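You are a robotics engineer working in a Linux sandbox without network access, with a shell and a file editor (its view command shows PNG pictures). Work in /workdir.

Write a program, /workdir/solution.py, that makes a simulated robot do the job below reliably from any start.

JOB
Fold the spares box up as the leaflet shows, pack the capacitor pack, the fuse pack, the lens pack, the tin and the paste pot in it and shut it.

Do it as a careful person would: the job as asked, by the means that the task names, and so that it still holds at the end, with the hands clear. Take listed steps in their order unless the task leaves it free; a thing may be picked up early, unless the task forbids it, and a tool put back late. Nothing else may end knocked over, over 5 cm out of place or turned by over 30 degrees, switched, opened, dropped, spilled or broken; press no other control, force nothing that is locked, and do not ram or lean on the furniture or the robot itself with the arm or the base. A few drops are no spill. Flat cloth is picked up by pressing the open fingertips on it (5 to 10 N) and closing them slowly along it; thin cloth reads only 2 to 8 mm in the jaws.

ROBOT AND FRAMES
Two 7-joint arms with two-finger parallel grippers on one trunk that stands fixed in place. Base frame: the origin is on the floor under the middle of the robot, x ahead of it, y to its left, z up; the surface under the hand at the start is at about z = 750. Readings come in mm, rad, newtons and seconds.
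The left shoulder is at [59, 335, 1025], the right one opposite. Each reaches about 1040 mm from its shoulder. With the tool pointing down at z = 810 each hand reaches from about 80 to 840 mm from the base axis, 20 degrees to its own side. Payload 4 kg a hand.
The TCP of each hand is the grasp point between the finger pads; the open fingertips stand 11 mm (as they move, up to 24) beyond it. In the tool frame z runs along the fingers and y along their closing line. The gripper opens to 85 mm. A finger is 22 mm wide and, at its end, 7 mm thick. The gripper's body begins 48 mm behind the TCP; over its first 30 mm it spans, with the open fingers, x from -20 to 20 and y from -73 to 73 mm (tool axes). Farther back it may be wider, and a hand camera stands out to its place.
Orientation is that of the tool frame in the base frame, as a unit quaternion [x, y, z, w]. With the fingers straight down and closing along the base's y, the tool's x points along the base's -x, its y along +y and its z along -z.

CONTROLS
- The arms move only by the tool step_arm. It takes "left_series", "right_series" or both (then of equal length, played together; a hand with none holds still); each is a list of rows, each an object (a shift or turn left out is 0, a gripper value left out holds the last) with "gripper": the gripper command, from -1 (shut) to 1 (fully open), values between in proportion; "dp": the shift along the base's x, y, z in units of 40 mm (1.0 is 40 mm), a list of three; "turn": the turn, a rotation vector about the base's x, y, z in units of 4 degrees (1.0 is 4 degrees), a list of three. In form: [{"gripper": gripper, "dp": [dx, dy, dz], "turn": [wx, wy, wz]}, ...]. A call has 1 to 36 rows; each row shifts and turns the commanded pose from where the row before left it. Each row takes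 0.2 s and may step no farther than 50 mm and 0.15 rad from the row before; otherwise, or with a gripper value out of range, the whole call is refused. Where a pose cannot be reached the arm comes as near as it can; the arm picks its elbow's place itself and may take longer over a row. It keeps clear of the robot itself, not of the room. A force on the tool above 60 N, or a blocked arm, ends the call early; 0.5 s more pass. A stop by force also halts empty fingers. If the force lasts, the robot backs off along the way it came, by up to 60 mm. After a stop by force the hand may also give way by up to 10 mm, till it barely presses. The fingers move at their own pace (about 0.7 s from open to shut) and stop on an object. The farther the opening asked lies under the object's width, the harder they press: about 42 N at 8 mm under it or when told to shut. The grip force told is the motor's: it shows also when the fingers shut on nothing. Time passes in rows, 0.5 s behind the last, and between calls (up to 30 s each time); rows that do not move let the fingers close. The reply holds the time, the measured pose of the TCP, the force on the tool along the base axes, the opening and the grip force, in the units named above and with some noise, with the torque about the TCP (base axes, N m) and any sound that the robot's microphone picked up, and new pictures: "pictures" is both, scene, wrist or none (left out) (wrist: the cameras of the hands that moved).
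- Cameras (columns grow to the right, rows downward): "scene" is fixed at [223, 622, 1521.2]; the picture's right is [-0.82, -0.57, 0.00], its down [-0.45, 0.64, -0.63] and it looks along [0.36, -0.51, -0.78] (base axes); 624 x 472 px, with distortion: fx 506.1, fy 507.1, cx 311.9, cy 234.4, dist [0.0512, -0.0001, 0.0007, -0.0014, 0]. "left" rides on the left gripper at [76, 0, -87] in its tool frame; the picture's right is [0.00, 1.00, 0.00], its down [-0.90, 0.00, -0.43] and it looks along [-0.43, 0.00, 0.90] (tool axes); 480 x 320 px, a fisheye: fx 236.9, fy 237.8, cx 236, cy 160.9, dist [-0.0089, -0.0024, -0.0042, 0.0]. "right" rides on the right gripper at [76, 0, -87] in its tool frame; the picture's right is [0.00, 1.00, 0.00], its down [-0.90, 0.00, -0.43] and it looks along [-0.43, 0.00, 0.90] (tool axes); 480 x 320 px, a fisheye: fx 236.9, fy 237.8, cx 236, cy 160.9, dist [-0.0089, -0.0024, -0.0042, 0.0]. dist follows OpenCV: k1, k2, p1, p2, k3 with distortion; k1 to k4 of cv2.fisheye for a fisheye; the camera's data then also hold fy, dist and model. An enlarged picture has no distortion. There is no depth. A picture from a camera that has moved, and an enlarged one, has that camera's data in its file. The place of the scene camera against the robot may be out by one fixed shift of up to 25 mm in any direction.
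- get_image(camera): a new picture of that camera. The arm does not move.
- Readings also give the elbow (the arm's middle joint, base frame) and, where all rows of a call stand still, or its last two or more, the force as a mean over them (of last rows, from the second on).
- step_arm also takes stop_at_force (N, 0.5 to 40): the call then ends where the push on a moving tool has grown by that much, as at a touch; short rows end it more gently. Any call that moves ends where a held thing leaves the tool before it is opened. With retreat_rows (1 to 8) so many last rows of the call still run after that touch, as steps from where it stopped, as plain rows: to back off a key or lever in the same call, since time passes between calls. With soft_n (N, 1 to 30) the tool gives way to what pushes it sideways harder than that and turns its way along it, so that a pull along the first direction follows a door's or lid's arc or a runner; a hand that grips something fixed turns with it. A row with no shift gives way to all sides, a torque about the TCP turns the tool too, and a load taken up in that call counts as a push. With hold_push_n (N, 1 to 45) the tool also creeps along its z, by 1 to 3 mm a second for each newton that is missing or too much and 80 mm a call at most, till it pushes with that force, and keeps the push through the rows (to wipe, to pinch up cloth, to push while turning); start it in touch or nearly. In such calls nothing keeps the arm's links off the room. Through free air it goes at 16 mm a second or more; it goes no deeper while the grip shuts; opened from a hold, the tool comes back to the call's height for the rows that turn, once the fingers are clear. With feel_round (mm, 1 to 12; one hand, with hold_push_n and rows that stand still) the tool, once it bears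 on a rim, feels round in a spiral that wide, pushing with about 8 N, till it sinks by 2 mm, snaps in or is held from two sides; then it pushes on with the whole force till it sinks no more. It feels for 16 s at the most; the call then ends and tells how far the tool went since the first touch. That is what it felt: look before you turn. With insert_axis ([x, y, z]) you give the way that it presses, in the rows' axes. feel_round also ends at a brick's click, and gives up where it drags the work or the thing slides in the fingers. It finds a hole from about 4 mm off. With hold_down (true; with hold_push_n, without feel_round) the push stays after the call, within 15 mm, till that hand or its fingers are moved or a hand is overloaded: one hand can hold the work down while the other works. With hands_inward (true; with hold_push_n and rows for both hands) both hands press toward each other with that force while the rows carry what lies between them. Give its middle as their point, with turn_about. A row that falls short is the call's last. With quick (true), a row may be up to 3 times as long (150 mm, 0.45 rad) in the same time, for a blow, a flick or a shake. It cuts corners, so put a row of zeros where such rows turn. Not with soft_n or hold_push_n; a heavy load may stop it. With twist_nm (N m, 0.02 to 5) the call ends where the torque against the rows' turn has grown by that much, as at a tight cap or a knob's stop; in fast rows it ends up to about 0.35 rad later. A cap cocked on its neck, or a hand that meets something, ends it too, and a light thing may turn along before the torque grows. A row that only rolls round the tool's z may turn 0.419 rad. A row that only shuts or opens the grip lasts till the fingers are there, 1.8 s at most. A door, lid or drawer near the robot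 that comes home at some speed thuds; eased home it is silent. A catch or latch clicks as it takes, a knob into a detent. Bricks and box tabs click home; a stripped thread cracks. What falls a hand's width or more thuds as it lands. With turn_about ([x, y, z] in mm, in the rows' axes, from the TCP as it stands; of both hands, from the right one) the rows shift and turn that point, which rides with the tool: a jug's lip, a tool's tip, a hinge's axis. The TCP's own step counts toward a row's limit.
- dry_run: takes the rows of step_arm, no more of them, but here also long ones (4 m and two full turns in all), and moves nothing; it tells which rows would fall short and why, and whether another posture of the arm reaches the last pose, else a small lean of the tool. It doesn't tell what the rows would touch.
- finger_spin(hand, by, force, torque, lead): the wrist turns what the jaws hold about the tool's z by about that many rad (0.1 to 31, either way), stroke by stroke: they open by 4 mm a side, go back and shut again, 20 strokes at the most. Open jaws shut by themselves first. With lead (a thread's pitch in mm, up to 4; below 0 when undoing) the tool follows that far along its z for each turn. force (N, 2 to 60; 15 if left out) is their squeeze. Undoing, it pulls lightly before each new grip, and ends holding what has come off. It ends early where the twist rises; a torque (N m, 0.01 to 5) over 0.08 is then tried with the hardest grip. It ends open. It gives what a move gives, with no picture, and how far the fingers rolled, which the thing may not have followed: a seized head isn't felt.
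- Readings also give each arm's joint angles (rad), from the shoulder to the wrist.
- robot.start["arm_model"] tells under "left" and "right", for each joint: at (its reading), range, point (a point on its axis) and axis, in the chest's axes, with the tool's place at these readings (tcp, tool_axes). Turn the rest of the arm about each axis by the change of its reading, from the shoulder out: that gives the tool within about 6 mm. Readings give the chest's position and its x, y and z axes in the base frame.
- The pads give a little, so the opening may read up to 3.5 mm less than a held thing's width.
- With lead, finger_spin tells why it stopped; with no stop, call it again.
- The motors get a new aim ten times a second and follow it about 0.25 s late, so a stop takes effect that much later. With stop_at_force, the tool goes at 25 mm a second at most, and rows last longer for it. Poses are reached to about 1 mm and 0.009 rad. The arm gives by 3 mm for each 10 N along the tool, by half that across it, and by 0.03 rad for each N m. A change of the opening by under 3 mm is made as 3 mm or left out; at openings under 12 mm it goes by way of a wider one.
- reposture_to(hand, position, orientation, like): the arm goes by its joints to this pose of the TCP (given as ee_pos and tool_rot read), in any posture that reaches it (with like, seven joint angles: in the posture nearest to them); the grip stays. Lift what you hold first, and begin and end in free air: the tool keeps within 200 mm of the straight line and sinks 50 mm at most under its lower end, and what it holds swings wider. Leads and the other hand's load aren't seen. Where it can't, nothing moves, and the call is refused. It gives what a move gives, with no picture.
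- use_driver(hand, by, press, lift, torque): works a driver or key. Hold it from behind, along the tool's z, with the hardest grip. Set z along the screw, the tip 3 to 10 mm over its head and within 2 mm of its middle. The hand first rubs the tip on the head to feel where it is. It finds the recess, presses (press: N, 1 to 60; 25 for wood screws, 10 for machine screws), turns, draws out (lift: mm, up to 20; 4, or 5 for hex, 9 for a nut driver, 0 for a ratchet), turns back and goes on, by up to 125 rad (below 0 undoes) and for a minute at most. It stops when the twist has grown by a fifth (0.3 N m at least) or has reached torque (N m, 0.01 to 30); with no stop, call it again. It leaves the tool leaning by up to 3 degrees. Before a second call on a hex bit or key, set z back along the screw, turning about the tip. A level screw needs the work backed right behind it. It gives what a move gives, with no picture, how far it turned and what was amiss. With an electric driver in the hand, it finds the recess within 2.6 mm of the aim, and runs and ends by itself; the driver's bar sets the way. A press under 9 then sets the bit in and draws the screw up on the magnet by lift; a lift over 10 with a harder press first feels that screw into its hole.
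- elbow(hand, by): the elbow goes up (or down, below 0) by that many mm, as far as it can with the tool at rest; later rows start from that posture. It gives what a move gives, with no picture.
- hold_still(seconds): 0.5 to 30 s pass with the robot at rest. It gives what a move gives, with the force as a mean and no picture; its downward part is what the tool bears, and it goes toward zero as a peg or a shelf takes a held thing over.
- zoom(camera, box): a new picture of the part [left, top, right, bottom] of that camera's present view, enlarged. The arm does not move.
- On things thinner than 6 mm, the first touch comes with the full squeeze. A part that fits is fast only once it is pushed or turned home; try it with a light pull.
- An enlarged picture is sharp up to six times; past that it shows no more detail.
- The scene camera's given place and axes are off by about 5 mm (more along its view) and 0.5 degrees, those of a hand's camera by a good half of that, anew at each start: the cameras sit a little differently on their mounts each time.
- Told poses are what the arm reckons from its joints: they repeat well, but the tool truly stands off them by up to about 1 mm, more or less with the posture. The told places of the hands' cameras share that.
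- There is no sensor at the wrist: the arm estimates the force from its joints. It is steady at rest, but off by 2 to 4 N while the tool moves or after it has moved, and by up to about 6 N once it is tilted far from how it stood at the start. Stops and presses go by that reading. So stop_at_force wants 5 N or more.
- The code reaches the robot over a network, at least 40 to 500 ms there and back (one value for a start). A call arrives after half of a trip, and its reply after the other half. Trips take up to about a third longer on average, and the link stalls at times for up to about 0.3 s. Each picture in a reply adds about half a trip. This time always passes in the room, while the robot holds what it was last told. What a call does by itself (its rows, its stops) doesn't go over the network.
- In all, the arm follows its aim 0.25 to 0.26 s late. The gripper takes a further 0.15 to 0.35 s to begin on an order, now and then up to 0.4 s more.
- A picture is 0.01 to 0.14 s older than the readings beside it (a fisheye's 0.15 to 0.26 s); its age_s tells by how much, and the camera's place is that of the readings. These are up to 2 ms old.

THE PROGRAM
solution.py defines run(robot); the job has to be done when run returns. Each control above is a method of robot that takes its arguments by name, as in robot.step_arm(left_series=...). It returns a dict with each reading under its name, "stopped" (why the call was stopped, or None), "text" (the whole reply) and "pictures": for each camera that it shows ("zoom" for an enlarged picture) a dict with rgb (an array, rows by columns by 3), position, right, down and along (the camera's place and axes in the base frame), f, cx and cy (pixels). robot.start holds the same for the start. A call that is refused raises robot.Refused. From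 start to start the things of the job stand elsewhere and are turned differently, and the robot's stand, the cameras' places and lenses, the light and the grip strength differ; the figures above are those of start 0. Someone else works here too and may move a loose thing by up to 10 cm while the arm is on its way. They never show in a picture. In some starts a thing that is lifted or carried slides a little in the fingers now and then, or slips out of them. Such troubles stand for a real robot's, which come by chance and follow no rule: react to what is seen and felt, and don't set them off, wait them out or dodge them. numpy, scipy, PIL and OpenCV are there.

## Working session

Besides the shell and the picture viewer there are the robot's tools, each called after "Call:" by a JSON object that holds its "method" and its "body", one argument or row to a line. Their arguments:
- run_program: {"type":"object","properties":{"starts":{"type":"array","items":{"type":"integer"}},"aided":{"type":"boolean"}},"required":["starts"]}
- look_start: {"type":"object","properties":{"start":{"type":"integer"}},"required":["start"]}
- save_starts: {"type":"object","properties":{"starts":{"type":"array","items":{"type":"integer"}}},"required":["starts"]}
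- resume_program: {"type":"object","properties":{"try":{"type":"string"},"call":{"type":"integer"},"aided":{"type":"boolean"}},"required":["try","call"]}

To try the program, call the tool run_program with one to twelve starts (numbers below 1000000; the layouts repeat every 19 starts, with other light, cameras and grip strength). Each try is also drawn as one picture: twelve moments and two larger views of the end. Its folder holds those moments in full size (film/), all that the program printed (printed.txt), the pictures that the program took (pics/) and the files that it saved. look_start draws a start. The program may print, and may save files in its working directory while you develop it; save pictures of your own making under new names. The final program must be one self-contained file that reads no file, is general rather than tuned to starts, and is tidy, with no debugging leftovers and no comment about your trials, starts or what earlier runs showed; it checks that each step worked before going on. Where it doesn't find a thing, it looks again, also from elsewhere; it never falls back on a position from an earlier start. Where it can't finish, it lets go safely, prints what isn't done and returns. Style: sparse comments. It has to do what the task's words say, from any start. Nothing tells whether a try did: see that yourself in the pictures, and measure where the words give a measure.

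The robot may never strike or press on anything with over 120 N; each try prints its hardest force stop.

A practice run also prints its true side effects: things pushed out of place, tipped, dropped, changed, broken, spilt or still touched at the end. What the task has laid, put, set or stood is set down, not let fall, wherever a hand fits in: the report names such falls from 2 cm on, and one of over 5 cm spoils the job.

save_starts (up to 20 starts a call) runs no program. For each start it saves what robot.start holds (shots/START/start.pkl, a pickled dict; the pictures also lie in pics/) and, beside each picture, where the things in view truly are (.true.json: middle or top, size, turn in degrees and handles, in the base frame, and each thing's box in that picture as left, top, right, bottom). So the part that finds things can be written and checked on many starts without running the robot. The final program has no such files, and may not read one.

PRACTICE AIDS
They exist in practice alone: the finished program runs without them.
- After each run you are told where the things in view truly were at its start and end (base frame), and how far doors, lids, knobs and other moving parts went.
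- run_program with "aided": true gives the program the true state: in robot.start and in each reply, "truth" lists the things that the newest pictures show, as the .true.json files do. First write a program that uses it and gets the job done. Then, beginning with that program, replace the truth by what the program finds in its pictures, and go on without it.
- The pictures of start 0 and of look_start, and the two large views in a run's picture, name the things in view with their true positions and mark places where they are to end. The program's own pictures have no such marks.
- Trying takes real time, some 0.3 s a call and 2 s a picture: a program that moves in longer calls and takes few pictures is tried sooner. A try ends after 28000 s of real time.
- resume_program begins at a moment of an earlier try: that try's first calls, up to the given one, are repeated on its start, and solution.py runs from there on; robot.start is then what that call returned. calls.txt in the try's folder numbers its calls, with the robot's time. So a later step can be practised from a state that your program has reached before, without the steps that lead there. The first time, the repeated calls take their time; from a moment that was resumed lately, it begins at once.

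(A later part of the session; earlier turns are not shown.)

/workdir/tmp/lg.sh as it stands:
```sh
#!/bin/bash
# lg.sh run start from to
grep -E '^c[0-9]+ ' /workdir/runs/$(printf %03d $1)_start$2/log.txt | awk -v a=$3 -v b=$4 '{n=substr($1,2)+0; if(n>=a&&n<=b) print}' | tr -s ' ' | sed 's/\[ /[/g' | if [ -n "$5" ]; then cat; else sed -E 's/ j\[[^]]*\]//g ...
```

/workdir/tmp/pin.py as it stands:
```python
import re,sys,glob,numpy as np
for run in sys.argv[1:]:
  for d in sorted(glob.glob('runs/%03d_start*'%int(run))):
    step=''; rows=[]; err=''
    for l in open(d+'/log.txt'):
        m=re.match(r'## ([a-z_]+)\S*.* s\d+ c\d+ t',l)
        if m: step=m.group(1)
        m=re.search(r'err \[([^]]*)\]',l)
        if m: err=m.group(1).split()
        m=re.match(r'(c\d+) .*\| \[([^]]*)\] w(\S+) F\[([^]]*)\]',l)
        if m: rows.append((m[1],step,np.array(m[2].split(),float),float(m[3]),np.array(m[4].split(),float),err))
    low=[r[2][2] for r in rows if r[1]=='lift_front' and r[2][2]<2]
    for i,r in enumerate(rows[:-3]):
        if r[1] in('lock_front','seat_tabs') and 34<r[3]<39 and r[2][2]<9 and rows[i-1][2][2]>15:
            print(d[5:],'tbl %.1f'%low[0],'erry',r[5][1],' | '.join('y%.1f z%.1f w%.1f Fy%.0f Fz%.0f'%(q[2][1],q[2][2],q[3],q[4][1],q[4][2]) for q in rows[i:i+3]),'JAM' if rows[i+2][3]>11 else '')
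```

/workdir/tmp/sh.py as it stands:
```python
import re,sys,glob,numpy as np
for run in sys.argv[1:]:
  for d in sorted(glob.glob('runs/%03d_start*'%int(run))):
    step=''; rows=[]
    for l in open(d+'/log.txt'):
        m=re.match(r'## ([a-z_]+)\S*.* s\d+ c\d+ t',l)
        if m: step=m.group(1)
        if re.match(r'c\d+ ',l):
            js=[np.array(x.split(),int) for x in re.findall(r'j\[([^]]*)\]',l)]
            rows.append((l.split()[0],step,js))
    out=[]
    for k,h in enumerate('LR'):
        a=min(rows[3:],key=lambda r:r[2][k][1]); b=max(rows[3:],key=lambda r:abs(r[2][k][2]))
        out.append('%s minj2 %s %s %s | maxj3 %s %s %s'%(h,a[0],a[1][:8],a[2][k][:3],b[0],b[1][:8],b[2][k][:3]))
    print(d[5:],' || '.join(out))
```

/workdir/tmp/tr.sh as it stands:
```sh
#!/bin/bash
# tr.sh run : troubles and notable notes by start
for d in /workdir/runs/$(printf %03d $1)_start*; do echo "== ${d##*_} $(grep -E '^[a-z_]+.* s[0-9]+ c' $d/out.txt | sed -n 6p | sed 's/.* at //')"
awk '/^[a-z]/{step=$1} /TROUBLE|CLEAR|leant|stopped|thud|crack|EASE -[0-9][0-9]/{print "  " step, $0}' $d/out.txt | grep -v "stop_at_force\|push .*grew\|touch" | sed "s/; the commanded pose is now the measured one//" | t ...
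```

Call:
{"method": "run_program", "body": {
  "starts": [116,111,121,303,120,126,127,129],
  "aided": true
}}

```text
start 116: the program ran to its end; ended at 790 s after 393 calls; force stops 0; side effects: none; picture: runs/055_start116/film.png
truly, at the start (base frame, mm): spares box middle [338.0, 40.0, 752.0], turned -99.0 degrees; capacitor pack middle [493.0, -219.0, 767.0], turned -62.0 degrees; spares box inside top [340.0, 40.0, 753.0], turned -99.0 degrees; fuse pack middle [330.0, -279.0, 764.0], turned -55.0 degrees; lens pack middle [435.0, -289.0, 765.0], turned -64.0 degrees; tin middle [401.0, -231.0, 764.0], turned -53.0 degrees; paste pot middle [366.0, -338.0, 766.0], turned -53.0 degrees; spares box lid middle [519.0, 13.0, 752.0], turned to -0.0 degrees (shut 90.0, open 0.0); spares box lid flap middle [603.0, 0.0, 752.0], turned to 0.0 degrees (shut 90.0, open 0.0); spares box left lid wing middle [539.0, 125.0, 752.0], turned to 0.0 degrees (shut 90.0, open 0.0); black parts tray middle [419.0, -262.0, 755.0], turned -59.0 degrees; spares box back wall middle [431.0, 26.0, 752.0], turned to -0.0 degrees (shut 90.0, open 0.0); spares box right lid wing middle [505.0, -100.0, 752.0], turned to 0.0 degrees (shut 90.0, open 0.0); spares box left back ear middle [449.0, 149.0, 752.0], turned to 0.0 degrees (shut 90.0, open 0.0); spares box right back ear middle [412.0, -96.0, 752.0], turned to 0.0 degrees (shut 90.0, open 0.0); spares box left side middle [356.0, 163.0, 752.0], turned to 0.0 degrees (shut 90.0, open 0.0)
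truly, at the end (base frame, mm): spares box inside top [476.0, 81.0, 753.0], turned -12.0 degrees; black parts tray middle [419.0, -262.0, 755.0], turned -59.0 degrees; yellow cloth middle [654.0, 422.0, 772.0], its own corners [[544.0, 391.0, 751.0], [667.0, 386.0, 751.0], [698.0, 503.0, 751.0], [625.0, 368.0, 772.0]], 18% lying open; spares box wall top middle [462.0, 12.0, 796.0], turned to 93.0 degrees (shut 90.0, open 0.0); spares box back wall middle [490.0, 150.0, 774.0], turned to 87.1 degrees (shut 90.0, open 0.0); spares box front wall middle [461.0, 9.0, 774.0], turned to 89.4 degrees (shut 90.0, open 0.0); spares box inner wall middle [462.0, 16.0, 774.0], turned to 86.2 degrees (shut 90.0, open 0.0); spares box lid flap middle [463.0, 20.0, 779.0], turned to 86.8 degrees (shut 90.0, open 0.0)
truly, parts that move: spares box lid turns from 90 (shut) to 0 (open) degrees: -0 at the start, -0.1 to 92.5 on the way, 92.5 at the end; spares box lid flap turns from 90 (shut) to 0 (open) degrees: 0 at the start, -1.2 to 97.4 on the way, 86.8 at the end; spares box left lid wing turns from 90 (shut) to 0 (open) degrees: 0 at the start, 0 to 158.8 on the way, 92.5 at the end; spares box back wall turns from 90 (shut) to 0 (open) degrees: -0 at the start, -0.2 to 90.6 on the way, 87.1 at the end; spares box right lid wing turns from 90 (shut) to 0 (open) degrees: 0 at the start, 0 to 155.7 on the way, 90.8 at the end; spares box left back ear turns from 90 (shut) to 0 (open) degrees: 0 at the start, -67.7 to 160.5 on the way, 89.4 at the end; spares box right back ear turns from 90 (shut) to 0 (open) degrees: 0 at the start, -71.7 to 162.2 on the way, 89.4 at the end; spares box left side turns from 90 (shut) to 0 (open) degrees: 0 at the start, 0 to 157 on the way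, 89.9 at the end

start 111: the program ran to its end; ended at 735 s after 393 calls; force stops 0; side effects: none; picture: runs/055_start111/film.png
truly, at the start (base frame, mm): spares box middle [497.0, 25.0, 752.0], turned -90.0 degrees; capacitor pack middle [548.0, -224.0, 767.0], turned 77.0 degrees; spares box inside top [499.0, 25.0, 753.0], turned -90.0 degrees; fuse pack middle [711.0, -283.0, 764.0], turned 84.0 degrees; lens pack middle [637.0, -207.0, 765.0], turned 75.0 degrees; tin middle [626.0, -273.0, 764.0], turned 86.0 degrees; paste pot middle [722.0, -215.0, 766.0], turned 86.0 degrees; spares box wall top middle [377.0, 25.0, 752.0], turned to -0.0 degrees (shut 90.0, open 0.0); spares box inner wall middle [352.0, 25.0, 752.0], turned to -0.0 degrees (shut 90.0, open 0.0); spares box front wall middle [403.0, 25.0, 752.0], turned to -0.0 degrees (shut 90.0, open 0.0); spares box left front ear middle [401.0, 149.0, 752.0], turned to -0.0 degrees (shut 90.0, open 0.0); spares box right front ear middle [400.0, -99.0, 752.0], turned to -0.0 degrees (shut 90.0, open 0.0); spares box left side middle [497.0, 149.0, 752.0], turned to 0.0 degrees (shut 90.0, open 0.0); spares box right side middle [497.0, -99.0, 752.0], turned to 0.0 degrees (shut 90.0, open 0.0); spares box back wall middle [591.0, 25.0, 752.0], turned to -0.0 degrees (shut 90.0, open 0.0); spares box left back ear middle [591.0, 149.0, 752.0], turned to 0.0 degrees (shut 90.0, open 0.0)
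truly, at the end (base frame, mm): spares box inside top [480.0, 91.0, 753.0], turned -20.0 degrees; black parts tray middle [632.0, -238.0, 755.0], turned 80.0 degrees; spares box back wall middle [504.0, 158.0, 774.0], turned to 87.1 degrees (shut 90.0, open 0.0); yellow cloth middle [754.0, 472.0, 772.0], its own corners [[644.0, 441.0, 751.0], [768.0, 435.0, 751.0], [798.0, 552.0, 751.0], [725.0, 418.0, 772.0]], 18% lying open; spares box wall top middle [455.0, 25.0, 797.0], turned to 84.3 degrees (shut 90.0, open 0.0); spares box left side middle [384.0, 125.0, 774.0], turned to 89.9 degrees (shut 90.0, open 0.0); spares box front wall middle [454.0, 22.0, 774.0], turned to 89.4 degrees (shut 90.0, open 0.0)
truly, parts that move: spares box wall top turns from 90 (shut) to 0 (open) degrees: -0 at the start, -0 to 98.4 on the way, 84.3 at the end; spares box inner wall turns from 90 (shut) to 0 (open) degrees: -0 at the start, -0 to 109.4 on the way, 94.9 at the end; spares box front wall turns from 90 (shut) to 0 (open) degrees: -0 at the start, -0 to 90.6 on the way, 89.4 at the end; spares box left front ear turns from 90 (shut) to 0 (open) degrees: -0 at the start, -72.6 to 162.2 on the way, 89.6 at the end; spares box right front ear turns from 90 (shut) to 0 (open) degrees: -0 at the start, -73.1 to 155.7 on the way, 89.6 at the end; spares box left side turns from 90 (shut) to 0 (open) degrees: 0 at the start, 0 to 158.9 on the way, 89.9 at the end; spares box right side turns from 90 (shut) to 0 (open) degrees: 0 at the start, 0 to 159.1 on the way, 91.3 at the end; spares box back wall turns from 90 (shut) to 0 (open) degrees: -0 at the start, -0.2 to 90.6 on the way, 87.1 at the end

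start 121: the program ran to its end; ended at 706 s after 393 calls; force stops 0; side effects: none; picture: runs/055_start121/film.png
truly, at the start (base frame, mm): spares box middle [541.0, 219.0, 752.0], turned -67.0 degrees; capacitor pack middle [548.0, -220.0, 767.0], turned 122.0 degrees; spares box inside top [542.0, 219.0, 753.0], turned -67.0 degrees; fuse pack middle [705.0, -147.0, 764.0], turned 129.0 degrees; lens pack middle [600.0, -145.0, 765.0], turned 120.0 degrees; tin middle [639.0, -200.0, 764.0], turned 131.0 degrees; paste pot middle [665.0, -90.0, 766.0], turned 131.0 degrees; spares box front wall middle [454.0, 183.0, 752.0], turned to -0.0 degrees (shut 90.0, open 0.0); spares box wall top middle [430.0, 173.0, 752.0], turned to 0.0 degrees (shut 90.0, open 0.0); spares box right side middle [588.0, 104.0, 752.0], turned to 0.0 degrees (shut 90.0, open 0.0); spares box inner wall middle [406.0, 163.0, 752.0], turned to 0.0 degrees (shut 90.0, open 0.0); spares box right front ear middle [499.0, 67.0, 752.0], turned to -0.0 degrees (shut 90.0, open 0.0); spares box back wall middle [628.0, 255.0, 752.0], turned to 0.0 degrees (shut 90.0, open 0.0); spares box left side middle [493.0, 333.0, 752.0], turned to 0.0 degrees (shut 90.0, open 0.0); spares box left front ear middle [404.0, 296.0, 752.0], turned to -0.0 degrees (shut 90.0, open 0.0); spares box right back ear middle [675.0, 140.0, 752.0], turned to 0.0 degrees (shut 90.0, open 0.0)
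truly, at the end (base frame, mm): spares box inside top [479.0, 94.0, 753.0], turned -20.0 degrees; black parts tray middle [618.0, -171.0, 755.0], turned 125.0 degrees; spares box back wall middle [504.0, 161.0, 774.0], turned to 87.1 degrees (shut 90.0, open 0.0); spares box left lid wing middle [389.0, 130.0, 780.0], turned to 91.6 degrees (shut 90.0, open 0.0); spares box left side middle [383.0, 128.0, 774.0], turned to 90.3 degrees (shut 90.0, open 0.0); yellow cloth middle [754.0, 572.0, 772.0], its own corners [[644.0, 541.0, 751.0], [768.0, 535.0, 751.0], [798.0, 652.0, 751.0], [725.0, 518.0, 772.0]], 18% lying open; spares box wall top middle [455.0, 28.0, 797.0], turned to 90.2 degrees (shut 90.0, open 0.0)
truly, parts that move: spares box front wall turns from 90 (shut) to 0 (open) degrees: -0 at the start, -0 to 90.6 on the way, 89.3 at the end; spares box wall top turns from 90 (shut) to 0 (open) degrees: 0 at the start, 0 to 99.2 on the way, 90.2 at the end; spares box right side turns from 90 (shut) to 0 (open) degrees: 0 at the start, 0 to 159.5 on the way, 89.4 at the end; spares box inner wall turns from 90 (shut) to 0 (open) degrees: 0 at the start, 0 to 108.8 on the way, 88.9 at the end; spares box right front ear turns from 90 (shut) to 0 (open) degrees: -0 at the start, -74.5 to 158.9 on the way, 89.6 at the end; spares box back wall turns from 90 (shut) to 0 (open) degrees: 0 at the start, -0.5 to 90.6 on the way, 87.1 at the end; spares box left side turns from 90 (shut) to 0 (open) degrees: 0 at the start, 0 to 158.7 on the way, 90.3 at the end; spares box left front ear turns from 90 (shut) to 0 (open) degrees: -0 at the start, -72.1 to 156.1 on the way, 89.6 at the end

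start 303: the program ran to its end; ended at 682 s after 393 calls; force stops 0; side effects: none; picture: runs/055_start303/film.png
truly, at the start (base frame, mm): spares box middle [534.0, 122.0, 752.0], turned 28.0 degrees; capacitor pack middle [502.0, -171.0, 767.0], turned 12.0 degrees; spares box inside top [533.0, 123.0, 753.0], turned 28.0 degrees; fuse pack middle [516.0, -343.0, 764.0], turned 19.0 degrees; lens pack middle [554.0, -245.0, 765.0], turned 10.0 degrees; tin middle [489.0, -262.0, 764.0], turned 21.0 degrees; paste pot middle [583.0, -325.0, 766.0], turned 21.0 degrees; spares box left side middle [424.0, 64.0, 752.0], turned to -0.0 degrees (shut 90.0, open 0.0); spares box left front ear middle [469.0, -21.0, 752.0], turned to -0.0 degrees (shut 90.0, open 0.0); spares box left back ear middle [381.0, 147.0, 752.0], turned to 0.0 degrees (shut 90.0, open 0.0); black parts tray middle [524.0, -253.0, 755.0], turned 15.0 degrees; spares box left lid wing middle [347.0, 234.0, 752.0], turned to 0.0 degrees (shut 90.0, open 0.0); spares box front wall middle [578.0, 38.0, 752.0], turned to -0.0 degrees (shut 90.0, open 0.0); spares box back wall middle [490.0, 205.0, 752.0], turned to -0.0 degrees (shut 90.0, open 0.0); spares box wall top middle [590.0, 15.0, 752.0], turned to 0.0 degrees (shut 90.0, open 0.0); spares box inner wall middle [602.0, -7.0, 752.0], turned to 0.0 degrees (shut 90.0, open 0.0)
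truly, at the end (base frame, mm): spares box inside top [479.0, 93.0, 753.0], turned -21.0 degrees; black parts tray middle [524.0, -253.0, 755.0], turned 15.0 degrees; yellow cloth middle [704.0, 472.0, 772.0], its own corners [[594.0, 441.0, 751.0], [717.0, 436.0, 751.0], [748.0, 553.0, 751.0], [675.0, 418.0, 772.0]], 18% lying open; spares box back wall middle [504.0, 159.0, 774.0], turned to 87.2 degrees (shut 90.0, open 0.0); spares box wall top middle [455.0, 27.0, 797.0], turned to 85.5 degrees (shut 90.0, open 0.0); spares box left side middle [383.0, 127.0, 774.0], turned to 89.2 degrees (shut 90.0, open 0.0); spares box front wall middle [454.0, 24.0, 774.0], turned to 89.4 degrees (shut 90.0, open 0.0)
truly, parts that move: spares box left side turns from 90 (shut) to 0 (open) degrees: -0 at the start, -0 to 158.3 on the way, 89.2 at the end; spares box left front ear turns from 90 (shut) to 0 (open) degrees: -0 at the start, -70.8 to 157 on the way, 89.6 at the end; spares box left back ear turns from 90 (shut) to 0 (open) degrees: 0 at the start, -70.8 to 160.3 on the way, 89.3 at the end; spares box left lid wing turns from 90 (shut) to 0 (open) degrees: 0 at the start, 0 to 162.1 on the way, 94 at the end; spares box front wall turns from 90 (shut) to 0 (open) degrees: -0 at the start, -0 to 90.6 on the way, 89.4 at the end; spares box back wall turns from 90 (shut) to 0 (open) degrees: -0 at the start, -0.3 to 90.6 on the way, 87.2 at the end; spares box wall top turns from 90 (shut) to 0 (open) degrees: 0 at the start, 0 to 99.1 on the way, 85.5 at the end; spares box inner wall turns from 90 (shut) to 0 (open) degrees: 0 at the start, 0 to 109.1 on the way, 93.8 at the end

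start 120: the program ran to its end; ended at 704 s after 395 calls; force stops 0; side effects: none; picture: runs/055_start120/film.png
truly, at the start (base frame, mm): spares box middle [476.0, 196.0, 752.0], turned -31.0 degrees; capacitor pack middle [591.0, -153.0, 767.0], turned -105.0 degrees; spares box inside top [477.0, 197.0, 753.0], turned -31.0 degrees; fuse pack middle [431.0, -89.0, 764.0], turned -98.0 degrees; lens pack middle [502.0, -166.0, 765.0], turned -107.0 degrees; tin middle [515.0, -101.0, 764.0], turned -96.0 degrees; paste pot middle [417.0, -156.0, 766.0], turned -96.0 degrees; spares box back wall middle [526.0, 276.0, 752.0], turned to -0.0 degrees (shut 90.0, open 0.0); spares box right side middle [582.0, 131.0, 752.0], turned to -0.0 degrees (shut 90.0, open 0.0); spares box front wall middle [427.0, 116.0, 752.0], turned to -0.0 degrees (shut 90.0, open 0.0); spares box right back ear middle [631.0, 211.0, 752.0], turned to 0.0 degrees (shut 90.0, open 0.0); spares box left side middle [370.0, 261.0, 752.0], turned to 0.0 degrees (shut 90.0, open 0.0); spares box wall top middle [414.0, 94.0, 752.0], turned to 0.0 degrees (shut 90.0, open 0.0); spares box left back ear middle [420.0, 341.0, 752.0], turned to 0.0 degrees (shut 90.0, open 0.0); spares box lid middle [572.0, 352.0, 752.0], turned to -0.0 degrees (shut 90.0, open 0.0); spares box right front ear middle [532.0, 49.0, 752.0], turned to -0.0 degrees (shut 90.0, open 0.0)
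truly, at the end (base frame, mm): spares box inside top [462.0, 148.0, 753.0], turned -40.0 degrees; black parts tray middle [508.0, -136.0, 755.0], turned -102.0 degrees; spares box left lid wing middle [389.0, 213.0, 779.0], turned to 88.8 degrees (shut 90.0, open 0.0); spares box left side middle [383.0, 213.0, 774.0], turned to 89.5 degrees (shut 90.0, open 0.0); spares box back wall middle [508.0, 202.0, 774.0], turned to 87.2 degrees (shut 90.0, open 0.0); yellow cloth middle [704.0, 522.0, 772.0], its own corners [[594.0, 491.0, 751.0], [718.0, 485.0, 751.0], [748.0, 602.0, 751.0], [675.0, 468.0, 772.0]], 18% lying open; spares box lid middle [465.0, 152.0, 796.0], turned to 93.3 degrees (shut 90.0, open 0.0)
truly, parts that move: spares box back wall turns from 90 (shut) to 0 (open) degrees: -0 at the start, -0.3 to 90.6 on the way, 87.2 at the end; spares box right side turns from 90 (shut) to 0 (open) degrees: -0 at the start, -0 to 159.5 on the way, 90.3 at the end; spares box front wall turns from 90 (shut) to 0 (open) degrees: -0 at the start, -0 to 90.6 on the way, 89.3 at the end; spares box right back ear turns from 90 (shut) to 0 (open) degrees: 0 at the start, -74.6 to 161.6 on the way, 89.4 at the end; spares box left side turns from 90 (shut) to 0 (open) degrees: 0 at the start, 0 to 157.8 on the way, 89.5 at the end; spares box wall top turns from 90 (shut) to 0 (open) degrees: 0 at the start, 0 to 99.2 on the way, 91.8 at the end; spares box left back ear turns from 90 (shut) to 0 (open) degrees: 0 at the start, -69.6 to 160.3 on the way, 89.3 at the end; spares box lid turns from 90 (shut) to 0 (open) degrees: -0 at the start, -0.1 to 93.3 on the way, 93.3 at the end

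start 126: the program ran to its end; ended at 803 s after 390 calls; force stops 0; side effects: none; picture: runs/055_start126/film.png
truly, at the start (base frame, mm): spares box middle [528.0, 170.0, 752.0], turned 108.0 degrees; capacitor pack middle [535.0, -264.0, 767.0], turned 172.0 degrees; spares box inside top [527.0, 169.0, 753.0], turned 108.0 degrees; fuse pack middle [580.0, -98.0, 764.0], turned 179.0 degrees; lens pack middle [511.0, -177.0, 765.0], turned 170.0 degrees; tin middle [578.0, -183.0, 764.0], turned -179.0 degrees; paste pot middle [512.0, -92.0, 766.0], turned -179.0 degrees; black parts tray middle [542.0, -180.0, 755.0], turned 175.0 degrees; spares box back wall middle [439.0, 140.0, 752.0], turned to -0.0 degrees (shut 90.0, open 0.0); spares box lid middle [354.0, 112.0, 752.0], turned to -0.0 degrees (shut 90.0, open 0.0); spares box right back ear middle [400.0, 258.0, 752.0], turned to 0.0 degrees (shut 90.0, open 0.0); spares box left back ear middle [478.0, 22.0, 752.0], turned to 0.0 degrees (shut 90.0, open 0.0); spares box right lid wing middle [316.0, 219.0, 752.0], turned to 0.0 degrees (shut 90.0, open 0.0); spares box right side middle [489.0, 287.0, 752.0], turned to 0.0 degrees (shut 90.0, open 0.0); spares box left lid wing middle [387.0, 3.0, 752.0], turned to 0.0 degrees (shut 90.0, open 0.0); spares box left side middle [567.0, 52.0, 752.0], turned to 0.0 degrees (shut 90.0, open 0.0)
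truly, at the end (base frame, mm): spares box inside top [459.0, 144.0, 753.0], turned -40.0 degrees; black parts tray middle [542.0, -180.0, 755.0], turned 175.0 degrees; spares box left lid wing middle [387.0, 208.0, 780.0], turned to 92.7 degrees (shut 90.0, open 0.0); spares box left side middle [380.0, 208.0, 774.0], turned to 90.0 degrees (shut 90.0, open 0.0); yellow cloth middle [704.0, 522.0, 772.0], its own corners [[594.0, 491.0, 751.0], [717.0, 486.0, 751.0], [748.0, 603.0, 751.0], [675.0, 468.0, 772.0]], 18% lying open; spares box back wall middle [505.0, 199.0, 774.0], turned to 87.1 degrees (shut 90.0, open 0.0); spares box lid middle [463.0, 149.0, 797.0], turned to 92.4 degrees (shut 90.0, open 0.0)
truly, parts that move: spares box back wall turns from 90 (shut) to 0 (open) degrees: -0 at the start, -0.2 to 90.6 on the way, 87.1 at the end; spares box lid turns from 90 (shut) to 0 (open) degrees: -0 at the start, -0 to 92.4 on the way, 92.4 at the end; spares box right back ear turns from 90 (shut) to 0 (open) degrees: 0 at the start, -69.9 to 162.3 on the way, 89.4 at the end; spares box left back ear turns from 90 (shut) to 0 (open) degrees: 0 at the start, -70.8 to 160.9 on the way, 89.4 at the end; spares box right lid wing turns from 90 (shut) to 0 (open) degrees: 0 at the start, 0 to 155.9 on the way, 90.6 at the end; spares box right side turns from 90 (shut) to 0 (open) degrees: 0 at the start, 0 to 158 on the way, 90.6 at the end; spares box left lid wing turns from 90 (shut) to 0 (open) degrees: 0 at the start, 0 to 159.7 on the way, 92.7 at the end; spares box left side turns from 90 (shut) to 0 (open) degrees: 0 at the start, 0 to 158.3 on the way, 90 at the end

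start 127: the program ran to its end; ended at 700 s after 391 calls; force stops 0; side effects: none; picture: runs/055_start127/film.png
truly, at the start (base frame, mm): spares box middle [453.0, 224.0, 752.0], turned -14.0 degrees; capacitor pack middle [484.0, -84.0, 767.0], turned 8.0 degrees; spares box inside top [453.0, 226.0, 753.0], turned -14.0 degrees; fuse pack middle [487.0, -257.0, 764.0], turned 15.0 degrees; lens pack middle [531.0, -162.0, 765.0], turned 6.0 degrees; tin middle [465.0, -175.0, 764.0], turned 17.0 degrees; paste pot middle [555.0, -244.0, 766.0], turned 17.0 degrees; spares box right side middle [573.0, 193.0, 752.0], turned to -0.0 degrees (shut 90.0, open 0.0); spares box right back ear middle [596.0, 284.0, 752.0], turned to 0.0 degrees (shut 90.0, open 0.0); spares box back wall middle [476.0, 315.0, 752.0], turned to 0.0 degrees (shut 90.0, open 0.0); spares box right front ear middle [549.0, 100.0, 752.0], turned to -0.0 degrees (shut 90.0, open 0.0); spares box front wall middle [429.0, 133.0, 752.0], turned to 0.0 degrees (shut 90.0, open 0.0); spares box right lid wing middle [609.0, 376.0, 752.0], turned to 0.0 degrees (shut 90.0, open 0.0); spares box lid middle [498.0, 402.0, 752.0], turned to -0.0 degrees (shut 90.0, open 0.0); spares box wall top middle [423.0, 108.0, 752.0], turned to 0.0 degrees (shut 90.0, open 0.0); black parts tray middle [501.0, -168.0, 755.0], turned 11.0 degrees
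truly, at the end (base frame, mm): spares box inside top [439.0, 149.0, 753.0], turned -11.0 degrees; black parts tray middle [501.0, -168.0, 755.0], turned 11.0 degrees; yellow cloth middle [654.0, 572.0, 772.0], its own corners [[544.0, 541.0, 751.0], [668.0, 535.0, 751.0], [698.0, 652.0, 751.0], [625.0, 518.0, 772.0]], 18% lying open; spares box back wall middle [452.0, 218.0, 774.0], turned to 87.2 degrees (shut 90.0, open 0.0); spares box left lid wing middle [345.0, 169.0, 779.0], turned to 92.3 degrees (shut 90.0, open 0.0); spares box lid middle [440.0, 154.0, 796.0], turned to 93.3 degrees (shut 90.0, open 0.0); spares box left side middle [339.0, 166.0, 774.0], turned to 90.0 degrees (shut 90.0, open 0.0)
truly, parts that move: spares box right side turns from 90 (shut) to 0 (open) degrees: -0 at the start, -0 to 159.7 on the way, 89.6 at the end; spares box right back ear turns from 90 (shut) to 0 (open) degrees: 0 at the start, -75.2 to 160 on the way, 89.3 at the end; spares box back wall turns from 90 (shut) to 0 (open) degrees: 0 at the start, -0.4 to 90.6 on the way, 87.2 at the end; spares box right front ear turns from 90 (shut) to 0 (open) degrees: -0 at the start, -75.3 to 156.8 on the way, 89.6 at the end; spares box front wall turns from 90 (shut) to 0 (open) degrees: 0 at the start, 0 to 90.6 on the way, 89.3 at the end; spares box right lid wing turns from 90 (shut) to 0 (open) degrees: 0 at the start, 0 to 156.9 on the way, 91.5 at the end; spares box lid turns from 90 (shut) to 0 (open) degrees: -0 at the start, -0.1 to 93.3 on the way, 93.3 at the end; spares box wall top turns from 90 (shut) to 0 (open) degrees: 0 at the start, 0 to 99.2 on the way, 90.9 at the end

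start 129: the program ran to its end; ended at 666 s after 399 calls; force stops 0; side effects: none; picture: runs/055_start129/film.png
truly, at the start (base frame, mm): spares box middle [499.0, 174.0, 752.0], turned -70.0 degrees; capacitor pack middle [608.0, -70.0, 767.0], turned -59.0 degrees; spares box inside top [501.0, 174.0, 753.0], turned -70.0 degrees; fuse pack middle [450.0, -140.0, 764.0], turned -52.0 degrees; lens pack middle [555.0, -144.0, 765.0], turned -61.0 degrees; tin middle [518.0, -88.0, 764.0], turned -50.0 degrees; paste pot middle [489.0, -197.0, 766.0], turned -50.0 degrees; spares box back wall middle [588.0, 207.0, 752.0], turned to 0.0 degrees (shut 90.0, open 0.0); spares box right side middle [543.0, 57.0, 752.0], turned to 0.0 degrees (shut 90.0, open 0.0); spares box front wall middle [411.0, 141.0, 752.0], turned to -0.0 degrees (shut 90.0, open 0.0); spares box right back ear middle [631.0, 90.0, 752.0], turned to 0.0 degrees (shut 90.0, open 0.0); spares box wall top middle [387.0, 132.0, 752.0], turned to 0.0 degrees (shut 90.0, open 0.0); spares box left side middle [456.0, 290.0, 752.0], turned to -0.0 degrees (shut 90.0, open 0.0); spares box right front ear middle [452.0, 24.0, 752.0], turned to 0.0 degrees (shut 90.0, open 0.0); spares box inner wall middle [363.0, 123.0, 752.0], turned to 0.0 degrees (shut 90.0, open 0.0); spares box left back ear middle [544.0, 323.0, 752.0], turned to 0.0 degrees (shut 90.0, open 0.0)
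truly, at the end (base frame, mm): spares box inside top [449.0, 143.0, 753.0], turned -16.0 degrees; yellow cloth middle [654.0, 572.0, 772.0], its own corners [[544.0, 541.0, 751.0], [668.0, 535.0, 751.0], [698.0, 652.0, 751.0], [625.0, 518.0, 772.0]], 18% lying open; black parts tray middle [538.0, -118.0, 755.0], turned -56.0 degrees; spares box back wall middle [468.0, 212.0, 774.0], turned to 87.3 degrees (shut 90.0, open 0.0); spares box left side middle [350.0, 169.0, 774.0], turned to 89.2 degrees (shut 90.0, open 0.0); spares box lid middle [450.0, 148.0, 796.0], turned to 93.0 degrees (shut 90.0, open 0.0)
truly, parts that move: spares box back wall turns from 90 (shut) to 0 (open) degrees: 0 at the start, -0.1 to 90.6 on the way, 87.3 at the end; spares box right side turns from 90 (shut) to 0 (open) degrees: 0 at the start, 0 to 159.5 on the way, 90.7 at the end; spares box front wall turns from 90 (shut) to 0 (open) degrees: -0 at the start, -0 to 90.6 on the way, 89.3 at the end; spares box right back ear turns from 90 (shut) to 0 (open) degrees: 0 at the start, -74.5 to 159.5 on the way, 89.4 at the end; spares box wall top turns from 90 (shut) to 0 (open) degrees: 0 at the start, 0 to 98.8 on the way, 87.2 at the end; spares box left side turns from 90 (shut) to 0 (open) degrees: -0 at the start, -0 to 159.3 on the way, 89.2 at the end; spares box right front ear turns from 90 (shut) to 0 (open) degrees: 0 at the start, -74.6 to 156.5 on the way, 89.6 at the end; spares box inner wall turns from 90 (shut) to 0 (open) degrees: 0 at the start, 0 to 108.9 on the way, 91.9 at the end
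```

```bash
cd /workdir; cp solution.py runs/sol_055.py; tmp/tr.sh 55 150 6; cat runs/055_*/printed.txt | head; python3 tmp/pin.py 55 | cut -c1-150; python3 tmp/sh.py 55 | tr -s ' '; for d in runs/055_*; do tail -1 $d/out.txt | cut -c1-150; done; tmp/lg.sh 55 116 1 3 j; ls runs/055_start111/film
```

```text
== start111 [473.  91.] -20
== start116 [471.  79.] -11
== start120 [456. 147.] -40
 shut_lid EASE -11 right at 0 of 1 shut_lid 1301
== start121 [475.  91.] -20
== start126 [453. 143.] -40
 shut_lid EASE -27 right at 0 of 1 shut_lid 1299
 shut_lid EASE -28 right at 0 of 1 shut_lid 1301
 shut_lid EASE -28 right at 1 of 4 shut_lid 1308
== start127 [435. 145.] -10
== start129 [444. 140.] -15
== start303 [475.  90.] -20
055_start111 tbl 0.1 erry -0.2 y-58.0 z6.3 w37.2 Fy2 Fz2 | y-61.5 z4.9 w21.2 Fy8 Fz1 | y-67.2 z5.9 w9.2 Fy6 Fz-0 
055_start116 tbl -0.3 erry -0.5 y-56.9 z5.6 w36.4 Fy1 Fz2 | y-63.7 z3.8 w19.2 Fy4 Fz1 | y-68.5 z4.2 w9.2 Fy3 Fz-1 
055_start120 tbl -0.5 erry -2.6 y-55.4 z6.2 w36.9 Fy3 Fz3 | y-60.6 z3.7 w21.3 Fy6 Fz0 | y-66.5 z4.3 w9.5 Fy4 Fz0 
055_start121 tbl -0.5 erry 0.7 y-56.3 z6.6 w36.3 Fy3 Fz4 | y-63.3 z4.2 w21.3 Fy5 Fz1 | y-69.1 z5.0 w9.3 Fy1 Fz1 
055_start126 tbl -0.5 erry -1.2 y-57.1 z5.7 w36.7 Fy2 Fz3 | y-61.5 z3.8 w21.2 Fy9 Fz1 | y-67.4 z4.5 w9.4 Fy5 Fz-1 
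055_start127 tbl -0.2 erry -2.4 y-55.4 z5.8 w36.3 Fy3 Fz1 | y-60.9 z4.2 w20.5 Fy7 Fz-0 | y-66.2 z4.8 w9.2 Fy6 Fz-0 
055_start129 tbl -0.4 erry -2.4 y-55.5 z6.0 w36.4 Fy2 Fz0 | y-61.0 z4.4 w20.4 Fy5 Fz-1 | y-66.3 z5.2 w9.5 Fy3 Fz-2 
055_start303 tbl -0.3 erry -1.8 y-57.3 z6.2 w36.9 Fy2 Fz1 | y-62.3 z6.7 w19.2 Fy4 Fz2 | y-67.3 z7.0 w9.1 Fy5 Fz-1 
055_start111 L minj2 c75 fold_ear [-25 11 1] | maxj3 c11 new [34 21 37] || R minj2 c39 slide_to [16 12 23] | maxj3 c392 shut_lid [38 14 52]
055_start116 L minj2 c202 fold_tuc [-1 8 -1] | maxj3 c11 new [36 21 39] || R minj2 c41 slide_to [11 11 17] | maxj3 c392 shut_lid [44 17 62]
055_start120 L minj2 c16 raise_si [-14 11 14] | maxj3 c58 raise_si [52 23 53] || R minj2 c395 shut_lid [12 11 19] | maxj3 c43 slide_to [35 13 48]
055_start121 L minj2 c392 shut_lid [-14 10 13] | maxj3 c4 new [-11 21 -29] || R minj2 c38 slide_to [ 7 11 12] | maxj3 c392 shut_lid [38 15 53]
055_start126 L minj2 c77 fold_ear [-30 11 -6] | maxj3 c50 slide_to [ 4 46 -44] || R minj2 c40 slide_to [-1 11 3] | maxj3 c11 new [55 34 43]
055_start127 L minj2 c203 fold_tuc [-3 3 11] | maxj3 c246 fold_tuc [ 8 35 35] || R minj2 c391 shut_lid [21 12 30] | maxj3 c12 new [58 35 49]
055_start129 L minj2 c210 fold_tuc [-2 8 13] | maxj3 c41 slide_to [-27 41 -54] || R minj2 c39 slide_to [ 5 11 10] | maxj3 c398 shut_lid [41 15 57]
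055_start303 L minj2 c393 shut_lid [-11 10 17] | maxj3 c11 new [48 26 61] || R minj2 c43 slide_to [ 1 12 5] | maxj3 c147 lock_fro [ 6 49 -39]
   #39 c389 lr q0.84,0.89 mv [ 0.5 -4.1] -0.1 err [-0.5 -5.3] 0.5 iw 100/95 bw 81/87 l 95/92 f 86/87 (0.7s)
  ELBOW c393 right 93->69
   #39 c392 lr q0.90,0.91 mv [-0.   1.1] -0.1 err [-0.9  2.2] -0.1 wt 80/92 iw 100/87 bw 87/87 l 89/93 f 86/86 (0.7s)
   #39 c389 lr q0.90,0.91 mv [1. 3.] -0.2 err [-0.6  0.4] -0.4 wt 80/90 iw 100/89 bw 86/87 l 90/92 f 86/87 (0.6s)
   #39 c387 lr q0.86,0.89 mv [1.2 3.5] -0.1 err [0.2 0.6] 0.1 wt 80/91 iw 100/88 bw 86/87 l 90/92 f 86/87 (0.7s)
   #39 c388 lr q0.94,0.90 mv [ 0.2 -0.6] -0.5 err [ 0.1 -0.1] -0.4 wt 80/91 iw 100/88 bw 86/87 l 90/93 f 86/86 (0.6s)
  ELBOW c399 right 80->55
   #39 c390 lr q0.93,0.94 mv [1.3 0.1] 0.1 err [-0.4  0.7] 0.1 wt 80/86 iw 100/94 bw 89/87 l 92/93 f 86/86 (0.7s)
c1 t7.9 [542.1 38.4 325. ] w85.2 F[2. -1.7 -1.3] j[24 38 -17 47 11 96 143] | [440.2 -350.1 249.6] w85.2 F[-3. -0.4 0.3] j[-2 12 1 100 0 68 3]
c2 t9.6 [542.2 38.4 324.4] w0.0 F[-0.3 -0.9 -2.9] j[26 38 -13 44 8 99 122] | [439.7 -350.4 250.4] w0.0 F[-1.1 -0.1 0.2] j[-3 11 1 98 0 71 4]
c3 t13.8 [500.2 260.2 280.9] w0.0 F[-0.6 -2. -1. ] j[4 19 -8 82 3 79 119] | [500.1 -40.6 280.2] w0.0 F[-0.7 -0.9 0.6] j[37 30 8 64 -4 85 -116]
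00_0s.png
01_37s.png
02_61s.png
03_107s.png
04_140s.png
05_181s.png
06_226s.png
07_283s.png
08_357s.png
09_492s.png
10_612s.png
11_735s.png
```

View /workdir/runs/055_start111/film.png

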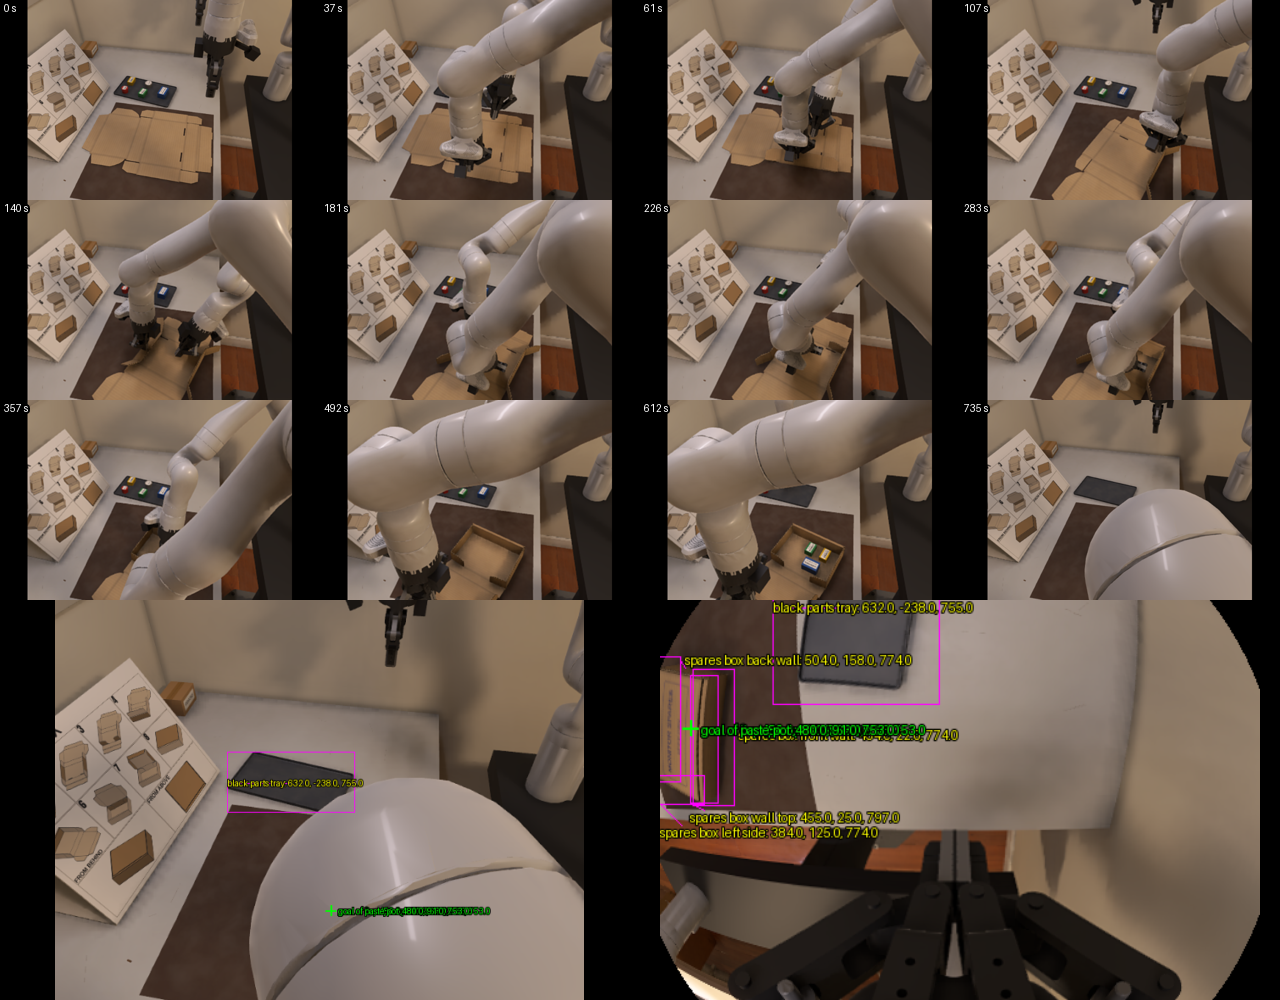

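```bash
cd /workdir; for s in 126 120; do c=$(grep '^shut_lid' runs/055_start$s/out.txt | cut -d' ' -f3 | tr -d c); tmp/lg.sh 55 $s $c $((c+30)) j | sed 's/\(c[0-9]* t[0-9.]*\) \[.*| /\1 /' | awk 'NR<4 || NR>6' ; echo; done | cut -c1-110 | head -42; sed -n '/^shut_lid/,$p' runs/055_start126/out.txt | cut -c1-160
```

```text
c365 t742.5 [1.3 -34.9 120. ] w85.3 F[-0.7 1.9 0.2] j[45 46 -10 69 8 66 -4]
c366 t751.7 [-0.6 -78.2 110.2] w0.0 F[0.2 2.1 0.6] j[45 27 -6 117 11 7 -9]
c367 t753.1 [-0.5 -78.2 110. ] w0.0 F[0.1 2.2 0.5] j[45 27 -6 117 11 7 -9]
c371 t757.6 [-0.6 -75.4 42.5] w0.0 F[-2.2 -1.1 6.2] j[50 35 1 121 11 -6 -10]
c372 t759.2 [-0.6 -75.4 42.5] w0.0 F[-2.4 -0.6 6.3] j[50 35 1 121 11 -6 -10]
c373 t764.0 [-0.6 -75.4 42.5] w0.0 F[-2.4 -0.8 6.4] j[50 35 1 121 11 -6 -10]
c374 t767.0 [-0.5 -75.3 42.7] w0.0 F[-2.3 -0.6 6.4] j[50 35 1 121 11 -6 -10]
c375 t769.7 [-0.5 -75.5 42.8] w0.0 F[-2.2 -0.8 6.8] j[50 35 1 121 11 -6 -10]
c376 t771.0 [-0.5 -75.3 42.8] w0.0 F[-2.1 -0.4 6.4] j[50 35 1 121 11 -6 -10]
c377 t773.6 [-0.6 -75.6 110. ] w0.0 F[0.1 0.6 0.6] j[43 35 -10 91 8 47 -6]
c378 t779.1 [-0.7 -69.8 49. ] w0.0 F[-0.7 -1.7 2.2] j[44 41 -9 93 9 39 -7]
c379 t780.6 [-0.4 -80.6 50.1] w0.0 F[0.1 1. 0.3] j[44 40 -9 95 9 38 -7]
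c380 t782.3 [-1.1 -54.7 80. ] w0.0 F[-0.7 0.1 1.3] j[44 40 -10 88 9 45 -7]
c381 t785.3 [-0.9 -55.3 48.9] w0.0 F[0.4 -0.8 8.1] j[45 42 -9 90 9 41 -7]
c382 t789.2 [-0.9 -55.3 48.8] w0.0 F[0.3 -0.9 8.2] j[45 42 -9 90 9 41 -7]
c383 t791.2 [-0.8 -55.2 48.8] w0.0 F[0.3 -1. 8.3] j[45 42 -9 90 9 41 -7]
c384 t792.7 [-0.6 -61.6 139.5] w0.0 F[-0.6 0.1 0.7] j[46 39 -7 75 5 66 -3]
c385 t794.1 [-0.7 -61.4 139.6] w0.0 F[-0.8 0.1 1.2] j[46 39 -7 75 5 66 -3]
c386 t794.1 [-0.7 -61.4 139.6] w0.0 F[-0.8 0.1 1.2] j[46 39 -7 75 5 66 -3]
c387 t794.1 [-0.7 -61.4 139.6] w0.0 F[-0.8 0.1 1.2] j[46 39 -7 75 5 66 -3]
c388 t797.0 [-1.8 -64.8 139.6] w0.0 F[-0.8 0.1 1.2] j[46 39 -7 75 5 66 -3]
c389 t798.2 [-1.8 -64.8 139.6] w0.0 F[-0.8 0.2 1.2] j[46 39 -7 75 5 66 -3]
c390 t802.5 [300.3 -392. 249.1] w0.0 F[0.7 1. 1.4] j[6 11 12 99 -3 70 6]

c370 t653.0 [-0. -35.4 120. ] w85.1 F[-0.1 -0.8 0.8] j[49 46 -1 68 1 66 0]
c371 t660.5 [0.1 -78.2 110.4] w0.0 F[-1. 0.1 0.4] j[50 27 0 116 3 7 -3]
c372 t661.7 [0.1 -78.2 110.1] w0.0 F[-1.1 0.2 0.4] j[50 27 0 116 3 7 -3]
c376 t665.0 [-0.2 -75.7 44.3] w0.0 F[-0.6 -5. 8.6] j[52 36 2 119 3 -5 -3]
c377 t666.3 [-0.2 -75.6 44.3] w0.0 F[-0.6 -4.7 8.3] j[52 36 2 119 3 -5 -3]
c378 t670.2 [-0.2 -75.5 44.3] w0.0 F[-0.7 -4.8 8.7] j[52 36 2 119 3 -5 -3]
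c379 t672.9 [-0.2 -75.3 44.3] w0.0 F[-0.7 -4.4 8.7] j[52 36 2 119 3 -5 -3]
c380 t675.4 [-0.2 -75.2 44.4] w0.0 F[-0.8 -4.3 8.9] j[52 36 2 119 3 -5 -3]
c381 t676.4 [-0.3 -75.1 44.4] w0.0 F[-0.6 -3.8 8.2] j[52 36 2 119 3 -5 -3]
c382 t678.6 [-0.4 -74.7 111. ] w0.0 F[-1.1 -1.5 1.4] j[49 35 -1 89 1 48 -1]
c383 t683.9 [-0.8 -70.8 48.3] w0.0 F[-1.7 -4. 1. ] j[49 41 -1 91 1 40 -1]
c384 t685.1 [-0.7 -80.8 49.2] w0.0 F[-0.1 0.9 0.1] j[49 40 -1 94 1 38 -2]
c385 t686.5 [-0.4 -53.7 80.4] w0.0 F[-0.2 -0.8 1.4] j[49 40 -1 86 1 46 -1]
c386 t689.2 [-1.2 -54.4 46.8] w0.0 F[-0.7 0.7 4.2] j[49 43 -1 88 2 41 -2]
c387 t692.8 [-1.2 -54.4 46.7] w0.0 F[-0.7 0.6 4.2] j[49 43 -1 88 2 41 -2]
c388 t694.5 [-1.1 -54.5 46.7] w0.0 F[-1. 0.4 4.5] j[49 43 -1 88 2 41 -2]
c389 t696.0 [-0.5 -60.5 139.2] w0.0 F[0. -0.5 0.5] j[49 41 -2 72 1 67 -1]
c390 t697.1 [-0.6 -60.5 139.4] w0.0 F[-0. -0.6 0.4] j[49 41 -2 72 1 67 -1]
shut_lid s21 c365 t742 at [460. 143.] -39
   #38 c369 rl q0.96 mv [-2.1 -4. ] -0.4 err [-0.7 -3. ] -0.1 wt 80/91 iw 100/88 (0.2s)
  EASE -27 right at 0 of 1 shut_lid 1299
  EASE -28 right at 0 of 1 shut_lid 1301
  EASE -28 right at 1 of 4 shut_lid 1308
   #39 c387 lr q0.86,0.89 mv [1.2 3.5] -0.1 err [0.2 0.6] 0.1 wt 80/91 iw 100/88 bw 86/87 l 90/92 f 86/87 (0.7s)
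```

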